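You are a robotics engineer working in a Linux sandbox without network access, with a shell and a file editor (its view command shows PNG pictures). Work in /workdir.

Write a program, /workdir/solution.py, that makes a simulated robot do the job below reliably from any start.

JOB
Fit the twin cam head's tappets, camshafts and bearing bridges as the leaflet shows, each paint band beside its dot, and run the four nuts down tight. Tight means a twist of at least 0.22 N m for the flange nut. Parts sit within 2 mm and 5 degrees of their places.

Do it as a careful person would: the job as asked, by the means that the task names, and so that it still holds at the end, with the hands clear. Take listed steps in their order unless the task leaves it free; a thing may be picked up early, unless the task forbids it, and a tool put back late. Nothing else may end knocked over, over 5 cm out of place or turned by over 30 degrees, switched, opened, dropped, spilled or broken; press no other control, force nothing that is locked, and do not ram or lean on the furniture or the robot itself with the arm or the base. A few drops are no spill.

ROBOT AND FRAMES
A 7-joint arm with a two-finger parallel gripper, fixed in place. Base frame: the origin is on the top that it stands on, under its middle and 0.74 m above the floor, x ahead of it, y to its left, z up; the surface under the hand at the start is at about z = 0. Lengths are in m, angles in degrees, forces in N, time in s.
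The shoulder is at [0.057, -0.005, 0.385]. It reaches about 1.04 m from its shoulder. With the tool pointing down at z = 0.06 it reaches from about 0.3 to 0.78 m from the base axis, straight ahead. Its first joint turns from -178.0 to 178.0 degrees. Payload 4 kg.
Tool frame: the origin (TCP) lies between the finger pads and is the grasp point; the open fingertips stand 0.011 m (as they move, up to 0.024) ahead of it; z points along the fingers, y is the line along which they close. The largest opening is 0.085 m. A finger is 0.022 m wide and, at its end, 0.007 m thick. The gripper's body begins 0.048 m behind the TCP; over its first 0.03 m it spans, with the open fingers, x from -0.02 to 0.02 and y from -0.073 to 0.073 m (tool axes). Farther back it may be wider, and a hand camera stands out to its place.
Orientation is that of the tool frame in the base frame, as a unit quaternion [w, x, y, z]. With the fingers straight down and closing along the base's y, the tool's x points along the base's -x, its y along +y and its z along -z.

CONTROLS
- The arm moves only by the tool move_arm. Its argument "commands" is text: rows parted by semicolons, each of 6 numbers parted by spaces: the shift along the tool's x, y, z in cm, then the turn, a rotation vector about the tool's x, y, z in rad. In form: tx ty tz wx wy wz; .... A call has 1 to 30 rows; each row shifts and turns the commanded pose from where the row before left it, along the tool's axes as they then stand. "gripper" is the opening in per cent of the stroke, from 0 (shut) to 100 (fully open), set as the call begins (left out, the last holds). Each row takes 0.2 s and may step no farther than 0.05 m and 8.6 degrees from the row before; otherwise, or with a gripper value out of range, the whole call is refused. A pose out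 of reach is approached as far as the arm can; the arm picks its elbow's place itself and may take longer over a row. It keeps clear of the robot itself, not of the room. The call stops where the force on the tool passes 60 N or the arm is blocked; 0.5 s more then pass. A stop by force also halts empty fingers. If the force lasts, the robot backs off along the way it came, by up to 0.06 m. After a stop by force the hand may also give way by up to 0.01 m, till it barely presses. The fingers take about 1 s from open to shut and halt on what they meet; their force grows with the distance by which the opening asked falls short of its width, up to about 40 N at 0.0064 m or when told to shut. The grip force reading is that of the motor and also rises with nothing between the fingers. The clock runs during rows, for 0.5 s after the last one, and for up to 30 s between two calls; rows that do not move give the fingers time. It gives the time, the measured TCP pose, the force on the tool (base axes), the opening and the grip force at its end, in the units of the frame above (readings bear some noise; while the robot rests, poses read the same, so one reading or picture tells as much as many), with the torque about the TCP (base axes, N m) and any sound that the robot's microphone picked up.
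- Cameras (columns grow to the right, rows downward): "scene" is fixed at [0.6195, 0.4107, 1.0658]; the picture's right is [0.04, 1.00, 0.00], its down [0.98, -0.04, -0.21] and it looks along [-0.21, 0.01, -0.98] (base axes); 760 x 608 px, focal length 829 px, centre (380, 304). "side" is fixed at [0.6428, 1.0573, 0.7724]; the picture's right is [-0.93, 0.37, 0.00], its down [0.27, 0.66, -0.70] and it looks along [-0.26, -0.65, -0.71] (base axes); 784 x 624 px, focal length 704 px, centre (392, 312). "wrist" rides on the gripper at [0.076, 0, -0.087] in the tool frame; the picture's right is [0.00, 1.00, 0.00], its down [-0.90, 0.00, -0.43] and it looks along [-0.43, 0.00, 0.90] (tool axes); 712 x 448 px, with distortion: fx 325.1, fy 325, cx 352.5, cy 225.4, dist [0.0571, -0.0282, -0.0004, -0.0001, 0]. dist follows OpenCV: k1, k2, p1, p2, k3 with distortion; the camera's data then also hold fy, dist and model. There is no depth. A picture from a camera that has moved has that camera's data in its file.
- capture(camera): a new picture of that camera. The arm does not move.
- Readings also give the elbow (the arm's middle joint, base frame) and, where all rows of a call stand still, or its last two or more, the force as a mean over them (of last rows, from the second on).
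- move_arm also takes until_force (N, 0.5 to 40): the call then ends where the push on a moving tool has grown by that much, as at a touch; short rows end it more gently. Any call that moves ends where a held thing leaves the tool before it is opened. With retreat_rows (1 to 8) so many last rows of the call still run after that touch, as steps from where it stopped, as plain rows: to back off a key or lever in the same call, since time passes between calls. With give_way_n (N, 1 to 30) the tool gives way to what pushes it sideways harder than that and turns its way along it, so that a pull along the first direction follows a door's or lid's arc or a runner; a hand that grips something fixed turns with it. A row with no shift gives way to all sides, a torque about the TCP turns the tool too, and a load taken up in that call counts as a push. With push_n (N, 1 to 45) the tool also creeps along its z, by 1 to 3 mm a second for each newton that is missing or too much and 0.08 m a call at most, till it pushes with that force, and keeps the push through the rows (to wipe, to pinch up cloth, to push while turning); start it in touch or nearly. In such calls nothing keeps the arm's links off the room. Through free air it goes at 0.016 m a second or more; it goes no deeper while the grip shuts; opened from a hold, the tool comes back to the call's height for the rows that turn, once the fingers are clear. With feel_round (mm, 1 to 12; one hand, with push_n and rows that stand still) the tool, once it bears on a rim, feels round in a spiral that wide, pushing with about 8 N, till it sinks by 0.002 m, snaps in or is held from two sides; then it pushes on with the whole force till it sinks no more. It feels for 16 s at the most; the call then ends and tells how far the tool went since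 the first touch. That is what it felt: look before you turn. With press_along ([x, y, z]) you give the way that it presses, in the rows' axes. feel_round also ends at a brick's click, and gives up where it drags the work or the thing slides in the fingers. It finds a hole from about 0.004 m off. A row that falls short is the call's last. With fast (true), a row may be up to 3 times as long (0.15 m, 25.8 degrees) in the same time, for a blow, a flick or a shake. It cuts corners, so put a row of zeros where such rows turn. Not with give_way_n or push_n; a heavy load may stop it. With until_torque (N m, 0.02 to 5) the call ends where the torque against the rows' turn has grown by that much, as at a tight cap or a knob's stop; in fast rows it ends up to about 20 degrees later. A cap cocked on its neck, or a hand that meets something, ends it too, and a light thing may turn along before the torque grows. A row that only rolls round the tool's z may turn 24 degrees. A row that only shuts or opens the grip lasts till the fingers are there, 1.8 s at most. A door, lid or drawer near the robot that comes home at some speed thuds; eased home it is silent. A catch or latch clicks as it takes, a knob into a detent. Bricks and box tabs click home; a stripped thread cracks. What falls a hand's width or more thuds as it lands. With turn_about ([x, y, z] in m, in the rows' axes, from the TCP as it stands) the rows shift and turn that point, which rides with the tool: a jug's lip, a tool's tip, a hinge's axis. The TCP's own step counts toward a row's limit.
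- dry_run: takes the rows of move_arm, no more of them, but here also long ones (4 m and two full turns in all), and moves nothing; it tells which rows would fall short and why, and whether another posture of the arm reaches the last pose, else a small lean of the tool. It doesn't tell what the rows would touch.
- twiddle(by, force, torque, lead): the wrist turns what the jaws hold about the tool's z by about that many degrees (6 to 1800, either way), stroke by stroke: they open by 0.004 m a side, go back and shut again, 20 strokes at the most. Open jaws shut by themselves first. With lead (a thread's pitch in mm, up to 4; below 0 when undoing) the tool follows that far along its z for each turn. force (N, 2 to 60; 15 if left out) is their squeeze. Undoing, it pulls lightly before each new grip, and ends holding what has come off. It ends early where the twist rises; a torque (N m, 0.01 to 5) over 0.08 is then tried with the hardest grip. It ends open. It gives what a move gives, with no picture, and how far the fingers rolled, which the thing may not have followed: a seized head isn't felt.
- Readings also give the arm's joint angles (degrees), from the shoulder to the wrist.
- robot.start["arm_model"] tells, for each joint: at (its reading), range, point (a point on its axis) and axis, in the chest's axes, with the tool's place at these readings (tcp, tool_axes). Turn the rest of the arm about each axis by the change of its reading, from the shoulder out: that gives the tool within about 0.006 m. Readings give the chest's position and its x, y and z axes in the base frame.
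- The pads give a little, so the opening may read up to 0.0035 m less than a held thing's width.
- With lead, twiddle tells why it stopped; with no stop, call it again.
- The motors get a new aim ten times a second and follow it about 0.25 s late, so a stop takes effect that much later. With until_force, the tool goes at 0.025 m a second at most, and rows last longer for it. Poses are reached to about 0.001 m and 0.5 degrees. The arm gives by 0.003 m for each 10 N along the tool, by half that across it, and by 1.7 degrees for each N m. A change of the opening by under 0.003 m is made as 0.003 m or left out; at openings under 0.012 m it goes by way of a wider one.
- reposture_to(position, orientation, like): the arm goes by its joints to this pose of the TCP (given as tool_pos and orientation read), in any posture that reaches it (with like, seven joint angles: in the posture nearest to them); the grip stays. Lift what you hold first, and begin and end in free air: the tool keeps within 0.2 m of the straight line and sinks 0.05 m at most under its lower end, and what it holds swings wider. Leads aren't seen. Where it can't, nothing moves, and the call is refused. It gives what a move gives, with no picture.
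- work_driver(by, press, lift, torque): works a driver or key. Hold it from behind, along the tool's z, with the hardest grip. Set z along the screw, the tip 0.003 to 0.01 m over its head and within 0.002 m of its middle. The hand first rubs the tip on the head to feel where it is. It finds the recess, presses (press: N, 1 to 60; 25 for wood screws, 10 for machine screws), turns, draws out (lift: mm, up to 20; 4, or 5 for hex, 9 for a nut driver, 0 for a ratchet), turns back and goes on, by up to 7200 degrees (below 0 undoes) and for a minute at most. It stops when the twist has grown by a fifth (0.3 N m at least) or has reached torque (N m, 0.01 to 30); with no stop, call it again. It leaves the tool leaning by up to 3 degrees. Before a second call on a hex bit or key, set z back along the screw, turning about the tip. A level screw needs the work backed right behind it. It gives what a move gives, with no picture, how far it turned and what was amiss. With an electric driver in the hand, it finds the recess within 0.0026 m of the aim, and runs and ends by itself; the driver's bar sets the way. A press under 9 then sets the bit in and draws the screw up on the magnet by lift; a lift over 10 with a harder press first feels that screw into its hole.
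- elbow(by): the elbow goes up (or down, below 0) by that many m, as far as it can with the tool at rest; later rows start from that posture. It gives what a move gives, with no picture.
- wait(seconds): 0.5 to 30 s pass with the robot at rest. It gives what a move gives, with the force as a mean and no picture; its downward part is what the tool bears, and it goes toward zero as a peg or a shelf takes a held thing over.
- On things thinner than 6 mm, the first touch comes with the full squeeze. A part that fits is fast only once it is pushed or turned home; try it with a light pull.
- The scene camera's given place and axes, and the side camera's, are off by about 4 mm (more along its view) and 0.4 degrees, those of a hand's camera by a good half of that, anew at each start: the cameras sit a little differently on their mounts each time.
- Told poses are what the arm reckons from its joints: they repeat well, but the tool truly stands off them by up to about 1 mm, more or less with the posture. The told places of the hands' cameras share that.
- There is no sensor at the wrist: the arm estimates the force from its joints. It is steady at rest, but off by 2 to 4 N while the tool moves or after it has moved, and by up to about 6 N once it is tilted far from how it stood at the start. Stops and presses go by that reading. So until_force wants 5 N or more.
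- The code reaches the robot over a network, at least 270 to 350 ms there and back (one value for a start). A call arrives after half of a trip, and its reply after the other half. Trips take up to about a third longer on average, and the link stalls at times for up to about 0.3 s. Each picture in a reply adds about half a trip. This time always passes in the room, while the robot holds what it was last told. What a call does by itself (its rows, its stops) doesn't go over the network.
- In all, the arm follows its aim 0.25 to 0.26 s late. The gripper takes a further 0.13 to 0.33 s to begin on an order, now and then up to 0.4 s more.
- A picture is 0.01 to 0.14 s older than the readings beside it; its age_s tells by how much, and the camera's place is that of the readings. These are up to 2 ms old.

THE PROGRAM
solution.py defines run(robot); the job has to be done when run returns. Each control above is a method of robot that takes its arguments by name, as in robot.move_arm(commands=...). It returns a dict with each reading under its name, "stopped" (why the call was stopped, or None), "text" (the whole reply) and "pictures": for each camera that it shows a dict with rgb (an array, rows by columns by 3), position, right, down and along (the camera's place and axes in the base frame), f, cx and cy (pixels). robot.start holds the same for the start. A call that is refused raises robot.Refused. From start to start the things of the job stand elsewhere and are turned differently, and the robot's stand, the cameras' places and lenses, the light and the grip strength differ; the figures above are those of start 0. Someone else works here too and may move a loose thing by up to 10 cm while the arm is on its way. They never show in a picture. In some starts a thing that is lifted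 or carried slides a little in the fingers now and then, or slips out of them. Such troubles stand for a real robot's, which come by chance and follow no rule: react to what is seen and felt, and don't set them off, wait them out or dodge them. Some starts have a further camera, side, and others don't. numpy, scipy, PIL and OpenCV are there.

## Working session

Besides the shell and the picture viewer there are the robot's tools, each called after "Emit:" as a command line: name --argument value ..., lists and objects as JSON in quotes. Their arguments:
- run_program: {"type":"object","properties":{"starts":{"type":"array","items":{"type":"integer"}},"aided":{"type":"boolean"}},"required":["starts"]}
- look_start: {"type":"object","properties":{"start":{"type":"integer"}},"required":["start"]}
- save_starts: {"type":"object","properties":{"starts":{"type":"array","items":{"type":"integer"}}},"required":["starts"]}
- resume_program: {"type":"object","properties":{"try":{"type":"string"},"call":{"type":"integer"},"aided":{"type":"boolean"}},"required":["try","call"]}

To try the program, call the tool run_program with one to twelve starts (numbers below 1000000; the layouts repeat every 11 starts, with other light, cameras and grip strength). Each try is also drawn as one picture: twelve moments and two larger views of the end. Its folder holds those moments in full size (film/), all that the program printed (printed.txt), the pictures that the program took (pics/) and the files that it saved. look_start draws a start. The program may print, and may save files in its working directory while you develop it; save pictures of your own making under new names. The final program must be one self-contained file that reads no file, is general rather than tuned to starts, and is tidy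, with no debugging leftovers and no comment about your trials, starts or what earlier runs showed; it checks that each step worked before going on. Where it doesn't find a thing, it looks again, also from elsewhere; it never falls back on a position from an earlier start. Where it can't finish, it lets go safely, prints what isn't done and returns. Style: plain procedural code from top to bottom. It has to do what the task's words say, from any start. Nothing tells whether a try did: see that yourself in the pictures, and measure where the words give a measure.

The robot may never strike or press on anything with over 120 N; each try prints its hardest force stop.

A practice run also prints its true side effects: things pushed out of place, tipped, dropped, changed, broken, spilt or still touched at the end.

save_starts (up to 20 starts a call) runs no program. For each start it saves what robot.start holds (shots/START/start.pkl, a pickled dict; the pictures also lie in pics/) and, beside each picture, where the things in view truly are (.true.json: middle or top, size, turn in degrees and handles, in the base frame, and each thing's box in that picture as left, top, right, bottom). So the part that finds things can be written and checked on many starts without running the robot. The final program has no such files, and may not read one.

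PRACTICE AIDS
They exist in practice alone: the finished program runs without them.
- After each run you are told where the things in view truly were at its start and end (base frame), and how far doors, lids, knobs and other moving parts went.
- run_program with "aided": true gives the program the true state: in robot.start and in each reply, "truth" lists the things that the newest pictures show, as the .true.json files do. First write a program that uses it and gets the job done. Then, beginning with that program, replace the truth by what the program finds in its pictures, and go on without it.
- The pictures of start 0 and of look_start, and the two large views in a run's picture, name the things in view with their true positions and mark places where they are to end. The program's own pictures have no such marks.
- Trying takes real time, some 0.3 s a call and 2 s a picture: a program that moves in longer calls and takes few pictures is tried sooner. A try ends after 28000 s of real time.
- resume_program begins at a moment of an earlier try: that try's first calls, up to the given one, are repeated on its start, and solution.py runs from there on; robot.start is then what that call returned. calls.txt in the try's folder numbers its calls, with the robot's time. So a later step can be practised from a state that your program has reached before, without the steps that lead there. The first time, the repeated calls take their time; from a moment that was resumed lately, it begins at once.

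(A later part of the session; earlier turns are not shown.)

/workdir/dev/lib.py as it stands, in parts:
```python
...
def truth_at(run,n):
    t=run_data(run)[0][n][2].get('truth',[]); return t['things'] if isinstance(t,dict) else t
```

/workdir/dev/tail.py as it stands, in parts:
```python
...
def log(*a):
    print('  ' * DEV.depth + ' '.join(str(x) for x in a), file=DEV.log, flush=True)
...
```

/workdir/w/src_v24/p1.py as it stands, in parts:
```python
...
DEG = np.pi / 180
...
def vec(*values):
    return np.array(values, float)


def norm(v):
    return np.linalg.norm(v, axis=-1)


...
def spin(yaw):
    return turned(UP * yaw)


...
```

```bash
cd /workdir && cat > w/t75.py <<'E'
exec(open('/workdir/dev/lib.py').read())
import sys,re
np.set_printoptions(precision=1)
for run in sys.argv[1:]:
    L=open('/workdir/runs/%s/log.txt'%run).read().split('\n'); S=[]; cur=None; pic=None
    P=lambda l: vec(*re.search(r'<\[(.*?)\] y(\S+)',l).group(1).split(),re.search(r'<\[(.*?)\] y([-\d.]+)',l).group(2))
    for l in L:
        m=re.search(r'#(\d+) pic wrist',l)
        if m: pic=int(m.group(1))
        if '> run_down' in l: S.append(None)
        if '< find_nut  <' in l:
            est=P(l); T=[vec(*t['centre'])*1000 for t in truth_at(run,pic) if t['name']=='flange nut']
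            H=[t for t in truth_at(run,pic) if t['name']=='twin cam head'][0]
            c=[vec(*H['centre'])*1000+spin(H['yaw']*DEG)@vec(x,y,0) for x in (-102.5,102.5) for y in (-47.3,47.3)]
            t=min(T+c,key=lambda t: norm(t[:2]-est[:2])+5*(t[2]<100)); cur=SimpleNamespace(n=pic,est=est,true=t); S.append(cur)
        elif cur and 'gap=0 ' in l and not hasattr(cur,'a'): cur.a=P(l)
        elif cur and 'gap=0.021' in l and hasattr(cur,'a') and not hasattr(cur,'b'): cur.b=P(l)
    for s,t in zip(S,S[1:]):
        if s is None: print('--')
        if s and t and hasattr(s,'b'):
            print(s.n,'est-true',(s.est[:2]-s.true[:2]),'tcp-true',s.a[:2]-s.true[:2],'yaw %.0f turn %.0f'%(s.a[3],(s.a[3]-s.b[3])%360),'dtcp',s.b[:2]-s.a[:2],'dtrue',t.true[:2]-s.true[:2],'end tcp-true',s.b[:2]-t.true[:2])
E
python3 w/t75.py 024_start28 024_start31
```

```text
--
312 est-true [ 2.  -1.7] tcp-true [ 3.8 -1.7] yaw -171 turn 313 dtcp [-2.   0.9] dtrue [1. 0.] end tcp-true [ 0.8 -0.8]
318 est-true [ 1.6 -1. ] tcp-true [ 2.9 -1.4] yaw 176 turn 147 dtcp [-2.7 -0.7] dtrue [0. 1.] end tcp-true [ 0.2 -3.1]
334 est-true [ 2.  -1.4] tcp-true [ 2.7 -1.4] yaw -152 turn 333 dtcp [-1.7  1.3] dtrue [1. 0.] end tcp-true [-0.  -0.1]
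340 est-true [ 1.3 -1.1] tcp-true [ 2.5 -1.8] yaw 175 turn 93 dtcp [-1.1 -0.9] dtrue [0. 0.] end tcp-true [ 1.4 -2.7]
356 est-true [ 1.7 -0.6] tcp-true [ 2.6 -0.6] yaw -158 turn 326 dtcp [-2.2  1.2] dtrue [1. 1.] end tcp-true [-0.6 -0.4]
362 est-true [ 1.3 -1.2] tcp-true [ 1.8 -2.1] yaw 175 turn 299 dtcp [-2.5  1.7] dtrue [0. 0.] end tcp-true [-0.7 -0.4]
368 est-true [ 2.1 -1.1] tcp-true [ 2.3 -1.6] yaw 176 turn 188 dtcp [-2.7  0.2] dtrue [0. 0.] end tcp-true [-0.4 -1.4]
384 est-true [ 2.  -0.8] tcp-true [ 2.9 -1.7] yaw 168 turn 48 dtcp [ 0.2 -0.3] dtrue [1. 0.] end tcp-true [ 2.1 -2. ]
400 est-true [ 1.5 -0.7] tcp-true [ 1.8 -0.6] yaw 180 turn 304 dtcp [-2.6  1.7] dtrue [0. 1.] end tcp-true [-0.8  0.1]
406 est-true [ 1.7 -1.3] tcp-true [ 1.9 -1.4] yaw 176 turn 61 dtcp [ 0.3 -0.7] dtrue [0. 0.] end tcp-true [ 2.2 -2.1]
--
451 est-true [ 1.4 -0.1] tcp-true [ 1.2 -0.4] yaw 158 turn 287 dtcp [-0.9  3.2] dtrue [2. 1.] end tcp-true [-1.7  1.8]
457 est-true [ 0.9 -0.6] tcp-true [ 0.4 -0.3] yaw 172 turn 188 dtcp [-2.4  0.6] dtrue [1. 1.] end tcp-true [-3.  -0.7]
473 est-true [ 1.  -0.5] tcp-true [ 0.6 -0.5] yaw 164 turn 292 dtcp [-0.9  2.9] dtrue [1. 1.] end tcp-true [-1.3  1.4]
479 est-true [ 1.4 -0.6] tcp-true [ 1.7 -0.5] yaw 172 turn 300 dtcp [-2.9  0.9] dtrue [-1. -1.] end tcp-true [-0.2  1.4]
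485 est-true [ 1.9 -0.9] tcp-true [ 2.1 -1.2] yaw 171 turn 265 dtcp [-3.3  4.3] dtrue [3. 1.] end tcp-true [-4.2  2.1]
501 est-true [ 0.7 -0.4] tcp-true [0.8 0.5] yaw -153 turn 336 dtcp [-0.6  1.8] dtrue [1. 1.] end tcp-true [-0.8  1.3]
507 est-true [ 1.3 -0.7] tcp-true [ 1.1 -0.9] yaw 171 turn 56 dtcp [ 0.  -0.6] dtrue [1. 1.] end tcp-true [ 0.1 -2.5]
523 est-true [ 1.5 -0.8] tcp-true [ 1.7 -0.8] yaw 175 turn 265 dtcp [-2.9  2.8] dtrue [2. 1.] end tcp-true [-3.2  1. ]
539 est-true [ 1.3 -0.2] tcp-true [0.5 0.7] yaw -150 turn 100 dtcp [ 0.1 -1.4] dtrue [1. 1.] end tcp-true [-0.4 -1.7]
--
588 est-true [ 1.2 -0.4] tcp-true [ 1.2 -0.5] yaw -140 turn 55 dtcp [ 0.  -0.4] dtrue [0. 0.] end tcp-true [ 1.2 -0.9]
604 est-true [ 1.3 -0.4] tcp-true [2.2 0.3] yaw -135 turn 330 dtcp [-0.1  2.7] dtrue [2. 2.] end tcp-true [0.1 1. ]
610 est-true [ 1.5 -0.1] tcp-true [2.8 0.1] yaw -164 turn 62 dtcp [ 0.6 -0.1] dtrue [1. 1.] end tcp-true [ 2.4 -1. ]
626 est-true [ 1.4 -0.1] tcp-true [2.7 0.2] yaw -165 turn 245 dtcp [-2.2  2.2] dtrue [3. 3.] end tcp-true [-2.5 -0.6]
642 est-true [1.3 0.1] tcp-true [ 1.8 -0.1] yaw -170 turn 295 dtcp [-2.1  1.2] dtrue [1. 1.] end tcp-true [-1.3  0.1]
648 est-true [ 1.1 -0.2] tcp-true [ 1.6 -0.5] yaw -165 turn 122 dtcp [-0.5 -1.7] dtrue [2. 2.] end tcp-true [-0.9 -4.2]
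664 est-true [ 0.7 -0.6] tcp-true [ 0.8 -1. ] yaw -167 turn 298 dtcp [-1.6  1.6] dtrue [1. 1.] end tcp-true [-1.8 -0.4]
670 est-true [ 0.7 -0.6] tcp-true [ 1.4 -0.8] yaw -165 turn 154 dtcp [-2.2  0. ] dtrue [1. 1.] end tcp-true [-1.8 -1.8]
686 est-true [1.7 0.1] tcp-true [2.2 0.9] yaw -139 turn 326 dtcp [-2.6  0.9] dtrue [1. 1.] end tcp-true [-1.4  0.8]
--
724 est-true [ 0.8 -0.1] tcp-true [0.3 0.5] yaw -173 turn 293 dtcp [ 0.  -0.2] dtrue [0. 0.] end tcp-true [0.3 0.3]
730 est-true [1.2 0.2] tcp-true [1.5 0.7] yaw -166 turn 300 dtcp [-0.9 -0.3] dtrue [1. 1.] end tcp-true [-0.4 -0.6]
736 est-true [1.2 0.5] tcp-true [1.8 0.7] yaw -165 turn 300 dtcp [-2.2  2.1] dtrue [0. 1.] end tcp-true [-0.4  1.8]
742 est-true [ 1.4 -0.1] tcp-true [2.  0.2] yaw -165 turn 301 dtcp [-2.3  2. ] dtrue [1. 1.] end tcp-true [-1.3  1.2]
748 est-true [ 1.  -0.3] tcp-true [1.3 0.2] yaw -166 turn 300 dtcp [-2.1  1.8] dtrue [0. 0.] end tcp-true [-0.8  2. ]
754 est-true [1.4 0.4] tcp-true [1.6 1. ] yaw -165 turn 286 dtcp [-3.5  1.1] dtrue [0. 1.] end tcp-true [-1.9  1.1]
770 est-true [1.8 0.5] tcp-true [2.  1.1] yaw -151 turn 130 dtcp [-0.9 -3.4] dtrue [1. 1.] end tcp-true [ 0.1 -3.3]
786 est-true [1.3 0.3] tcp-true [1.5 0.6] yaw -162 turn 136 dtcp [-1.6 -2.3] dtrue [1. 1.] end tcp-true [-1.1 -2.7]
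--
306 est-true [0.9 0.6] tcp-true [1.1 0.5] yaw 126 turn 305 dtcp [-0.1  0.1] dtrue [0. 0.] end tcp-true [1.  0.6]
312 est-true [1.1 0.1] tcp-true [ 0.9 -0. ] yaw 123 turn 128 dtcp [-0.8  0.6] dtrue [1. 0.] end tcp-true [-0.9  0.6]
328 est-true [-0.2  0.4] tcp-true [-0.3  0.8] yaw 115 turn 294 dtcp [ 0.3 -0.2] dtrue [0. 0.] end tcp-true [-0.   0.6]
334 est-true [-0.   0.4] tcp-true [-0.2  0.6] yaw 123 turn 302 dtcp [ 0.5 -0.1] dtrue [0. 0.] end tcp-true [0.3 0.5]
340 est-true [0.2 0.1] tcp-true [-0.1 -0. ] yaw 121 turn 301 dtcp [0.  0.8] dtrue [0. 0.] end tcp-true [-0.1  0.8]
346 est-true [ 0.1 -0. ] tcp-true [ 0.1 -0. ] yaw 121 turn 301 dtcp [0.1 0.8] dtrue [0. 0.] end tcp-true [0.2 0.8]
352 est-true [0.1 0.2] tcp-true [-0.1 -0. ] yaw 122 turn 301 dtcp [-0.3  0.7] dtrue [0. 0.] end tcp-true [-0.4  0.7]
--
385 est-true [0.9 0.9] tcp-true [0.5 0.7] yaw 154 turn 294 dtcp [0.1 0. ] dtrue [0. 0.] end tcp-true [0.6 0.7]
401 est-true [1.1 1. ] tcp-true [0.6 0.9] yaw 160 turn 322 dtcp [ 0.  -0.2] dtrue [0. 0.] end tcp-true [0.6 0.7]
407 est-true [0.7 0.7] tcp-true [0.7 0.7] yaw 138 turn 301 dtcp [0.3 0.1] dtrue [0. 0.] end tcp-true [1.  0.8]
413 est-true [0.9 0.5] tcp-true [1.2 0.3] yaw 139 turn 301 dtcp [0.  0.5] dtrue [0. 0.] end tcp-true [1.2 0.8]
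419 est-true [0.9 0.6] tcp-true [1.1 0.1] yaw 138 turn 301 dtcp [0.1 0.7] dtrue [0. 0.] end tcp-true [1.2 0.8]
425 est-true [0.8 0.3] tcp-true [0.7 0.5] yaw 138 turn 301 dtcp [0.3 0. ] dtrue [0. 0.] end tcp-true [1.  0.5]
431 est-true [1.1 0.5] tcp-true [0.6 0.5] yaw 139 turn 302 dtcp [0.3 0.3] dtrue [0. 0.] end tcp-true [0.9 0.8]
--
462 est-true [1.2 0.7] tcp-true [1.4 1.1] yaw 155 turn 329 dtcp [-1.   0.2] dtrue [0. 0.] end tcp-true [0.4 1.3]
468 est-true [1.4 0.7] tcp-true [1.1 0.8] yaw 126 turn 300 dtcp [-0.9  0.3] dtrue [0. 0.] end tcp-true [0.2 1.1]
474 est-true [1.1 0.4] tcp-true [1.2 0.5] yaw 126 turn 155 dtcp [-1.2  0.7] dtrue [0. 0.] end tcp-true [0.  1.2]
490 est-true [1.4 0.6] tcp-true [1.6 0.5] yaw 154 turn 328 dtcp [-0.8  0.9] dtrue [0. 0.] end tcp-true [0.8 1.4]
496 est-true [ 1.  -0.1] tcp-true [0.6 0.1] yaw 126 turn 60 dtcp [-0.5 -0.2] dtrue [0. 0.] end tcp-true [ 0.1 -0.1]
512 est-true [ 0.8 -0.2] tcp-true [0.7 0.3] yaw 127 turn 301 dtcp [0.6 1.1] dtrue [0. 0.] end tcp-true [1.3 1.4]
518 est-true [1. 0.] tcp-true [0.4 0.5] yaw 126 turn 300 dtcp [0.4 0.9] dtrue [0. 0.] end tcp-true [0.8 1.4]
524 est-true [ 1.1 -0.2] tcp-true [0.6 0.3] yaw 125 turn 299 dtcp [0.4 1.1] dtrue [0. 0.] end tcp-true [1.  1.4]
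530 est-true [1.  0.1] tcp-true [ 0.9 -0.1] yaw 126 turn 70 dtcp [-0.8  0. ] dtrue [0. 0.] end tcp-true [ 0.1 -0.1]
--
574 est-true [0.8 0.3] tcp-true [0.7 0.7] yaw 153 turn 317 dtcp [0.  0.3] dtrue [0. 0.] end tcp-true [0.7 1. ]
580 est-true [1.2 0.4] tcp-true [1.3 0.1] yaw 138 turn 302 dtcp [-0.8  0.4] dtrue [ 0. -1.] end tcp-true [0.5 1.5]
586 est-true [1.1 0.8] tcp-true [1.5 0.4] yaw 138 turn 314 dtcp [0.2 0.7] dtrue [0. 0.] end tcp-true [1.7 1.1]
596 est-true [1.1 0.5] tcp-true [0.7 1.1] yaw 125 turn 92 dtcp [-0.1 -0.2] dtrue [0. 0.] end tcp-true [0.6 0.9]
612 est-true [1.3 1.1] tcp-true [1.1 1. ] yaw 154 turn 317 dtcp [-1.1  1.1] dtrue [0. 0.] end tcp-true [0.  2.1]
618 est-true [1.  0.7] tcp-true [1.2 0.3] yaw 138 turn 219 dtcp [-1.   1.6] dtrue [0. 0.] end tcp-true [0.2 1.9]
634 est-true [1.1 0.8] tcp-true [0.9 0.9] yaw 157 turn 258 dtcp [-0.2  0.5] dtrue [0. 0.] end tcp-true [0.7 1.4]
650 est-true [1.2 0.6] tcp-true [1.4 0.5] yaw 140 turn 304 dtcp [-0.1  0.7] dtrue [0. 0.] end tcp-true [1.3 1.2]
```

```bash
cd /workdir && wc -l src/*.py && cat src/p1.py
```

```text
  470 src/p1.py
  686 src/p2.py
  819 src/p3.py
 1975 total
"""Fit the twin cam head's tappets, camshafts, bearing bridges and nuts.

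Lengths are in metres and angles in radians. A pose is a pair (position, 3 x 3 axes).
"""
from collections import namedtuple
from itertools import islice, product
from types import SimpleNamespace

import cv2
import numpy as np
from scipy.ndimage import gaussian_filter1d, minimum_filter
from scipy.spatial.transform import Rotation

DEG = np.pi / 180
UP = np.array([0.0, 0.0, 1.0])
EYE = np.eye(3)
ORIGIN = np.zeros(3), EYE

# The arm and the hand.
SHOULDER = np.array([0.06, 0.0, 0.385])
WRIST_TO_TCP = 0.3095
WRIST_REACH = (0.255, 0.722)
CAMERA = np.array([0.0756, 0.0, -0.0859])
STROKE = 0.0852
ROLL = 170 * DEG
RELEASE = 0.0045
TRAVEL = 0.17
TALLEST = 0.13

# The head, in its own frame: the blue dot lies towards +y and the sprockets go towards +x.
FACE = 0.062
BORES = (-0.075, -0.0342, 0.0342, 0.075)
CAM_LINE = 0.028
SADDLE = 0.086
PEDESTAL = 0.1025
STUD_LINE = 0.0473
STUD_TOP = 0.115
TAPPET_TOP = 0.070
BRIDGE_TOP = 0.104
NUT_HEIGHT = 0.008
NUT_TOP = BRIDGE_TOP + NUT_HEIGHT
LEAD_IN = 0.003
PITCH = 0.00125
TIGHT = 0.22

# The parts. The origin is the middle of the top face, or of a camshaft's paint band, and x runs
# along a part, so that the jaws close along y. rest: the origin's height on a tray; bite: how far
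# the fingertips reach below the origin; play: what the jaws open beyond the width; entry: how far
# the part slides in to its place; short: how much of that it does by its own weight, since the
# fingers are in the way; slack: how much sooner yet it may be let go.
Part = namedtuple('Part', 'shape tray width height rest bite play entry short slack')
PARTS = {
    'inlet tappet': Part('tappet', 'blue', 0.028, 0.024, 0.029, 0.017, 0.009, 0.016, 0.010, 0.002),
    'exhaust tappet': Part('tappet', 'blue', 0.024, 0.024, 0.029, 0.017, 0.009, 0.016, 0.010, 0.002),
    'inlet camshaft': Part('camshaft', 'green', 0.020, 0.0, 0.032, 0.020, 0.008, 0.014, 0.0, 0.0025),
    'exhaust camshaft': Part('camshaft', 'green', 0.020, 0.0, 0.032, 0.020, 0.008, 0.014, 0.0, 0.0025),
    'bridge': Part('bridge', 'green', 0.016, 0.018, 0.023, 0.015, 0.006, 0.029, 0.007, 0.003),
    'nut': Part('nut', 'blue', 0.013, NUT_HEIGHT, 0.019, 0.0052, 0.008, 0.003, 0.0, 0.0018),
}
FLANGE = 0.0174
TRAY_FLOOR = 0.005
TRAY_RIM = 0.013
CELL = 0.005

# Where on a pad a part may be held: how far along the tool's x from its middle, and from its tip.
PAD_SPOTS = [(along / 1000, depth / 1000) for along in (0, -2.5, 2.5, -5, 5) for depth in (2.2, 3.5, 6, 10, 15)]

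arm = SimpleNamespace()
world = SimpleNamespace()


# ---------------------------------------------------------------- geometry

def vec(*values):
    return np.array(values, float)


def norm(v):
    return np.linalg.norm(v, axis=-1)


def unit(v):
    return v / np.maximum(norm(v), 1e-12)[..., None]


def wrap(angle, period=2 * np.pi):
    return (angle + period / 2) % period - period / 2


def turned(rotation_vector):
    return Rotation.from_rotvec(rotation_vector).as_matrix()


def turn_of(axes):
    return Rotation.from_matrix(axes).as_rotvec()


def spin(yaw):
    return turned(UP * yaw)


def heading(direction):
    return np.arctan2(direction[1], direction[0])


def tilt_of(axes):
    return np.arccos(np.clip(axes[2, 2], -1, 1))


def around(centre, radius, count=16):
    angles = np.arange(count) * 2 * np.pi / count
    return centre + radius * np.c_[np.cos(angles), np.sin(angles), 0 * angles]


def grid_of(halves, steps):
    ranges = [np.arange(-int(half / step), int(half / step) + 1) * step for half, step in zip(halves, steps)]
    return np.stack(np.meshgrid(*ranges), -1).reshape(-1, 3)


def compose(a, b):
    return a[0] + a[1] @ b[0], a[1] @ b[1]


def inverse(pose):
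    return -pose[1].T @ pose[0], pose[1].T


def raised(pose, by):
    return pose[0] + UP * by, pose[1]


def spun(pose, yaw):
    return pose[0], pose[1] @ spin(yaw)


def rolled(pose, angle):
    return pose[0], pose[1] @ turned([angle, 0, 0])


def backed(tool, by):
    """The tool drawn upwards in the plane of its pads, so that they do not rub on what is between them."""
    across = tool[1][:, 1]
    return tool[0] + by * unit(UP - across[2] * across), tool[1]


def at_height(pose, z):
    return raised(pose, z - pose[0][2])


def attitude(yaw, lean=(0.0, 0.0)):
    """Tool axes with the camera's side towards yaw and the fingers down, swung that way and to its left by lean."""
    return spin(yaw) @ turned([lean[1], -lean[0], 0.0]) @ np.diag([1.0, -1.0, -1.0])


def yaw_and_lean(axes):
    lean = unit(axes[:2, 2]) * tilt_of(-axes)
    yaw = heading(turned([-lean[1], lean[0], 0.0]) @ axes[:, 0])
    return yaw, lean @ spin(yaw)[:2, :2]


def wrist_of(pose):
    return pose[0] - WRIST_TO_TCP * pose[1][:, 2] - SHOULDER


def in_reach(pose):
    return WRIST_REACH[0] < norm(wrist_of(pose)) < WRIST_REACH[1]


def drawn_in(pose):
    """The pose shifted towards the base as far as it takes to bring it within reach."""
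    wrist = wrist_of(pose)
    excess = norm(wrist[:2]) - np.sqrt((WRIST_REACH[1] + 0.008) ** 2 - wrist[2] ** 2)
    return pose[0] - max(excess, 0) * unit(wrist * [1, 1, 0]), pose[1]


def alike(pose, other, distance, angle):
    return norm(pose[0] - other[0]) < distance and np.trace(pose[1].T @ other[1]) > 1 + 2 * np.cos(angle)


def roll_of(pose):
    """The tool's yaw counted from the arm's own plane."""
    return wrap(yaw_and_lean(pose[1])[0] - heading(wrist_of(pose)))


def tip_length(gap):
    """How far the fingertips stand ahead of the TCP at this opening."""
    return np.sqrt(0.0571 ** 2 - (gap / 2 - 0.0049) ** 2) - 0.0331


def box(pose, x, y, z):
    """A box with these ranges in the frame of pose, as its own pose and its half sizes."""
    low, high = np.array([x, y, z], float).T
    return compose(pose, ((low + high) / 2, EYE)), np.abs(high - low) / 2


def corners_of(boxes):
    signs = np.stack(np.meshgrid(*[[-1, 1]] * 3), -1).reshape(-1, 3)
    return np.vstack([centre + (signs * half) @ axes.T for (centre, axes), half in boxes])


def finger_boxes(tool, gap):
    tip, inner = tip_length(gap), gap / 2
    boxes = []
    for side in (-1, 1):
        for half, y, z in ((0.011, (inner, inner + 0.007), (tip - 0.038, tip)),
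                           (0.009, (inner + 0.006, inner + 0.0135), (tip - 0.04, tip - 0.006)),
                           (0.014, (inner + 0.002, inner + 0.018), (tip - 0.05, tip - 0.036)),
                           (0.018, (inner + 0.004, inner + 0.033), (tip - 0.062, tip - 0.043)),
                           (0.019, (inner / 2, inner / 2 + 0.052), (-0.06, tip - 0.06))):
            boxes.append(box(tool, (-half, half), side * vec(*y), z))
    return boxes


def gripper_boxes(tool, gap):
    return finger_boxes(tool, gap) + [box(tool, (-0.02, 0.02), (-0.072, 0.072), (-0.1, -0.05))]


def hand_boxes(tool, gap):
    return gripper_boxes(tool, gap) + [
        box(tool, (-0.056, 0.1), (-0.02, 0.02), (-0.17, -0.082)),
        box(tool, (-0.038, 0.038), (-0.038, 0.038), (-0.3, -0.096))]


def part_boxes(kind, pose):
    shape, half = PARTS[kind].shape, PARTS[kind].width / 2
    if shape == 'tappet':
        return [box(spun(pose, yaw * DEG), (-0.87 * half, 0.87 * half), (-0.5 * half, 0.5 * half), (-0.024, 0))
                for yaw in (0, 60, 120)]
    if shape == 'nut':
        return [box(pose, (-0.008, 0.008), (-0.008, 0.008), (-NUT_HEIGHT, 0))]
    if shape == 'bridge':
        return [box(pose, (-0.056, 0.056), (-half, half), (-0.018, 0))]
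    lobes = [box(pose, (x - 0.006, x + 0.006), np.sign(x) * vec(-0.015, 0.022), (-0.015, 0.015)) for x in BORES]
    return lobes + [box(pose, (-0.112, 0.121), (-half, half), (-half, half)),
                    box(pose, (0.121, 0.128), (-0.023, 0.023), (-0.012, 0.012)),
                    box(pose, (0.121, 0.128), (-0.012, 0.012), (-0.0235, 0.0235))]


def hull_of(kind, pose):
    """A part's outermost points."""
    part = PARTS[kind]
    if part.shape == 'tappet':
        rings = [(0, part.width / 2, 24), (-part.height, part.width / 2, 24)]
    elif part.shape == 'nut':
        rings = [(0, 0.007, 24), (-0.0068, FLANGE / 2, 24), (-part.height, FLANGE / 2, 24)]
    else:
        return corners_of(part_boxes(kind, pose))
    return pose[0] + np.vstack([around(z * UP, radius, count) for z, radius, count in rings]) @ pose[1].T


def lowest_of(kind, pose):
    return hull_of(kind, pose)[:, 2].min()


def middle_of(kind, pose):
    return pose[0] - PARTS[kind].height / 2 * pose[1][:, 2]


def deck_boxes(head):
    """What stands on the head's face: pedestals, studs and the parts fitted so far."""
    boxes = []
    for x in (-PEDESTAL, PEDESTAL):
        boxes.append(box(head, (x - 0.008, x + 0.008), (-0.056, 0.056), (FACE, SADDLE)))
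        boxes += [box(head, (x - 0.004, x + 0.004), (y - 0.004, y + 0.004), (SADDLE, STUD_TOP))
                  for y in (-STUD_LINE, STUD_LINE)]
    for kind, place in world.fitted:
        boxes += part_boxes(kind, compose(head, place))
    return boxes


def held_boxes(tool):
    return part_boxes(world.kind, compose(tool, world.held)) if world.held else []


def head_boxes():
    return deck_boxes(world.head) + [box(world.head, (-0.12, 0.12), (-0.065, 0.065), (0, FACE))]


def level_at(point):
    """The height of what a small thing at this point lies on: the head, a tray or the table."""
    for (centre, axes), half in head_boxes()[-1:] + world.pans:
        if (np.abs((point - centre) @ axes)[:2] < half[:2] - 0.003).all():
            return centre[2] + half[2]
    return 0.0


def surface_points(boxes):
    points = [np.zeros((0, 3))]
    for (centre, axes), half in boxes:
        grid = np.stack(np.meshgrid(*[np.linspace(-1, 1, 2 + int(h / 0.003)) for h in half]), -1).reshape(-1, 3)
        points.append(centre + (grid[np.abs(grid).max(1) == 1] * half) @ axes.T)
    return np.vstack(points)


def clearance(tool, gap, points):
    """The least distance between the hand and the points."""
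    local = (points - tool[0]) @ tool[1]
    local = local[(np.abs(local - vec(0.02, 0, -0.13)) < vec(0.11, 0.12, 0.18)).all(1)]
    if not len(local):
        return 0.02
    return min(norm(np.maximum(np.abs(local - centre) - half, 0)).min() for (centre, _), half in hand_boxes(ORIGIN, gap))


# ---------------------------------------------------------------- moving

def take_reading(reply):
    w, x, y, z = reply['orientation']
    arm.pose = vec(*reply['tool_pos']) - arm.bias, Rotation.from_quat([x, y, z, w]).as_matrix()
    arm.gap = reply['finger_gap']
    arm.force = vec(*reply['wrist_force'])
    arm.twist = reply['torque'][2]
    arm.last_joint = reply['joint angles'][6] * DEG
    arm.elbow = vec(*reply['elbow'])
    arm.stopped = reply['stopped']
    return reply


def reset_aim():
    """Rows start from the commanded pose, which is not told: begin estimating it anew."""
    arm.aim = arm.pose
    arm.doubt = np.diag([0.0015] * 3 + [0.3 * DEG] * 3) ** 2


def refine_aim():
    """One Kalman step of the commanded pose from the pose at which the tool stands in free air."""
    miss = np.r_[arm.pose[0] - arm.aim[0], turn_of(arm.pose[1] @ arm.aim[1].T)]
    if norm(miss[:3]) > 0.006 or norm(miss[3:]) > 2 * DEG:
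        reset_aim()
        return
    noise = np.diag([0.0003] * 3 + [0.15 * DEG] * 3) ** 2
    gain = arm.doubt @ np.linalg.inv(arm.doubt + noise)
    step = gain @ miss
    arm.aim = arm.aim[0] + step[:3], turned(step[3:]) @ arm.aim[1]
    arm.doubt = arm.doubt - gain @ arm.doubt + np.diag([0.00018] * 3 + [0.02 * DEG] * 3) ** 2


def wrist_roll():
    """The roll of the commanded pose; the last joint tells which way round the wrist is wound."""
    return arm.last_joint + wrap(roll_of(arm.aim) - arm.last_joint)


def path_through(goals, step, turn):
    """Poses from the commanded pose through the goals; the wrist turns the way its joint allows."""
    here, roll, poses = arm.aim, wrist_roll(), []
    for goal in goals:
        (yaw, lean), (_, new_lean) = yaw_and_lean(here[1]), yaw_and_lean(goal[1])
        new_roll = roll + wrap(roll_of(goal) - roll)
        if abs(new_roll) > 185 * DEG and abs(new_roll) > abs(roll) + 5 * DEG:
            new_roll = wrap(new_roll)
        sweep = new_roll - roll + wrap(heading(wrist_of(goal)) - heading(wrist_of(here)))
        count = int(max(norm(goal[0] - here[0]) / step, np.hypot(sweep, norm(new_lean - lean)) / turn)) + 1
        shares = list(np.arange(1, count + 1) / count)
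        if 0.012 < norm(goal[0] - here[0]) / count < 0.05:
            shares.insert(-1, 1 - 0.2 / count)
        poses += [drawn_in((here[0] + s * (goal[0] - here[0]), attitude(yaw + s * sweep, lean + s * (new_lean - lean))))
                  for s in shares]
        here, roll = goal, new_roll
    return poses


def rows_of(poses):
    rows = []
    for a, b in zip([arm.aim] + poses, poses):
        shift, axes = compose(inverse(a), b)
        rows.append(' '.join('%.6f' % v for v in np.r_[100 * shift, turn_of(axes)]))
    return '; '.join(rows)


def feasible(*goals):
    rows = rows_of(path_through(goals, 0.5, 70 * DEG))
    return 'would fall short' not in arm.robot.dry_run(commands=rows)['text']


def follow(poses, gap=None, **options):
    """Run the rows through these poses. Returns why the arm stopped early, or None."""
    if gap is not None:
        options['gripper'] = float(np.clip(100 * gap / STROKE, 0, 100))
    for first in range(0, len(poses), 30):
        start, batch = arm.aim, poses[first:first + 30]
        reply = take_reading(arm.robot.move_arm(commands=rows_of(batch), **options))
        options.pop('gripper', None)
        arm.aim = batch[-1]
        way = arm.aim[0] - start[0]
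        drift = np.eye(6)
        drift[:3, 3:] = np.cross(way, EYE)
        arm.doubt = drift @ arm.doubt @ drift.T
        if 'until_force' in options and reply['stopped'] and 'as was asked' in reply['stopped']:
            line = unit(way)
            arm.aim = start[0] + line * ((arm.pose[0] - start[0]) @ line), arm.aim[1]
            arm.doubt[:3, :3] += np.outer(line, line) * 0.0015 ** 2 + EYE * 0.0003 ** 2
            return reply['stopped']
        if reply['stopped'] or 'out of reach' in reply['text']:
            reset_aim()
            return reply['stopped'] or 'out of reach'
        if 'push_n' in options or norm(arm.pose[0] - arm.aim[0]) > 0.012:
            reset_aim()
    return None


def move(*goals, step=0.04, **options):
    return follow(path_through(goals, step, 8 * DEG), **options)


def lower_to(goal, force=7):
    """Go to the goal slowly, up to the first touch. Returns the height that is left."""
    move(goal, step=0.004, until_force=force)
    return arm.pose[0][2] - goal[0][2]


def hover_over(goal):
    """Sink to a little above the goal, unless something is in the way, and see how far the aim has drifted."""
    if lower_to(raised(goal, 0.02), 14) < 0.005:
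        refine_aim()


def feel_in(goal):
    """Rub what is held round on the rim that it bears on, till it sinks in. Returns the height that is left."""
    follow([arm.aim] * 2, push_n=10, feel_round=3, press_along=list(-arm.aim[1][2]))
    return arm.pose[0][2] - goal[0][2]


def set_jaws(gap):
    follow([arm.aim], gap=gap)


def roll_by(angle, lift, sideways=0 * UP, **options):
    """Shift up or down by lift, then turn about the tool's own axis, anticlockwise from above; step sideways half way."""
    start, count = raised(arm.aim, lift), int(abs(angle) / (15 * DEG)) + 1
    poses = [spun(start, -angle * k / count) for k in range(count + 1)]
    if sideways.any():
        poses = poses[:count // 2 + 1] + [(position + sideways, axes) for position, axes in poses[count // 2:]]
    return follow(poses, **options)


def safe_height(axes):
    """The height from which the hand, turned this way, and what it holds are clear of everything on the table."""
    hanging = -lowest_of(world.kind, compose((0 * UP, axes), world.held)) if world.held else 0.0
    return max(TRAVEL, TALLEST + hanging) + 0.04 * (tilt_of(-axes) > 32 * DEG)


def aloft(pose):
    return at_height(pose, max(pose[0][2], safe_height(pose[1])))


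def open_wide():
    """Rise clear of everything and open the jaws, so that they hide little."""
    if arm.gap < STROKE - 0.002:
        move(aloft(arm.aim))
        set_jaws(STROKE)


def lift_elbow():
    """Bring the elbow back up if it has swung far out to one side."""
    line = unit(wrist_of(arm.pose))
    side = unit(np.cross(UP, line))
    elbow = arm.elbow - SHOULDER
    if np.arctan2(abs(elbow @ side), elbow @ np.cross(line, side)) > 55 * DEG:
        take_reading(arm.robot.elbow(by=0.3))
        reset_aim()


def travel(goal):
    """Straight up and across above everything, to the goal. Tells whether the hand got there."""
    height = max(safe_height(arm.aim[1]), safe_height(goal[1]))
    rise = [at_height(arm.aim, height)] if arm.aim[0][2] < height - 0.005 else []
    if move(*rise, goal) or norm(arm.pose[0] - goal[0]) > 0.01:
        return False
    if not world.held:
        lift_elbow()
    return True
```

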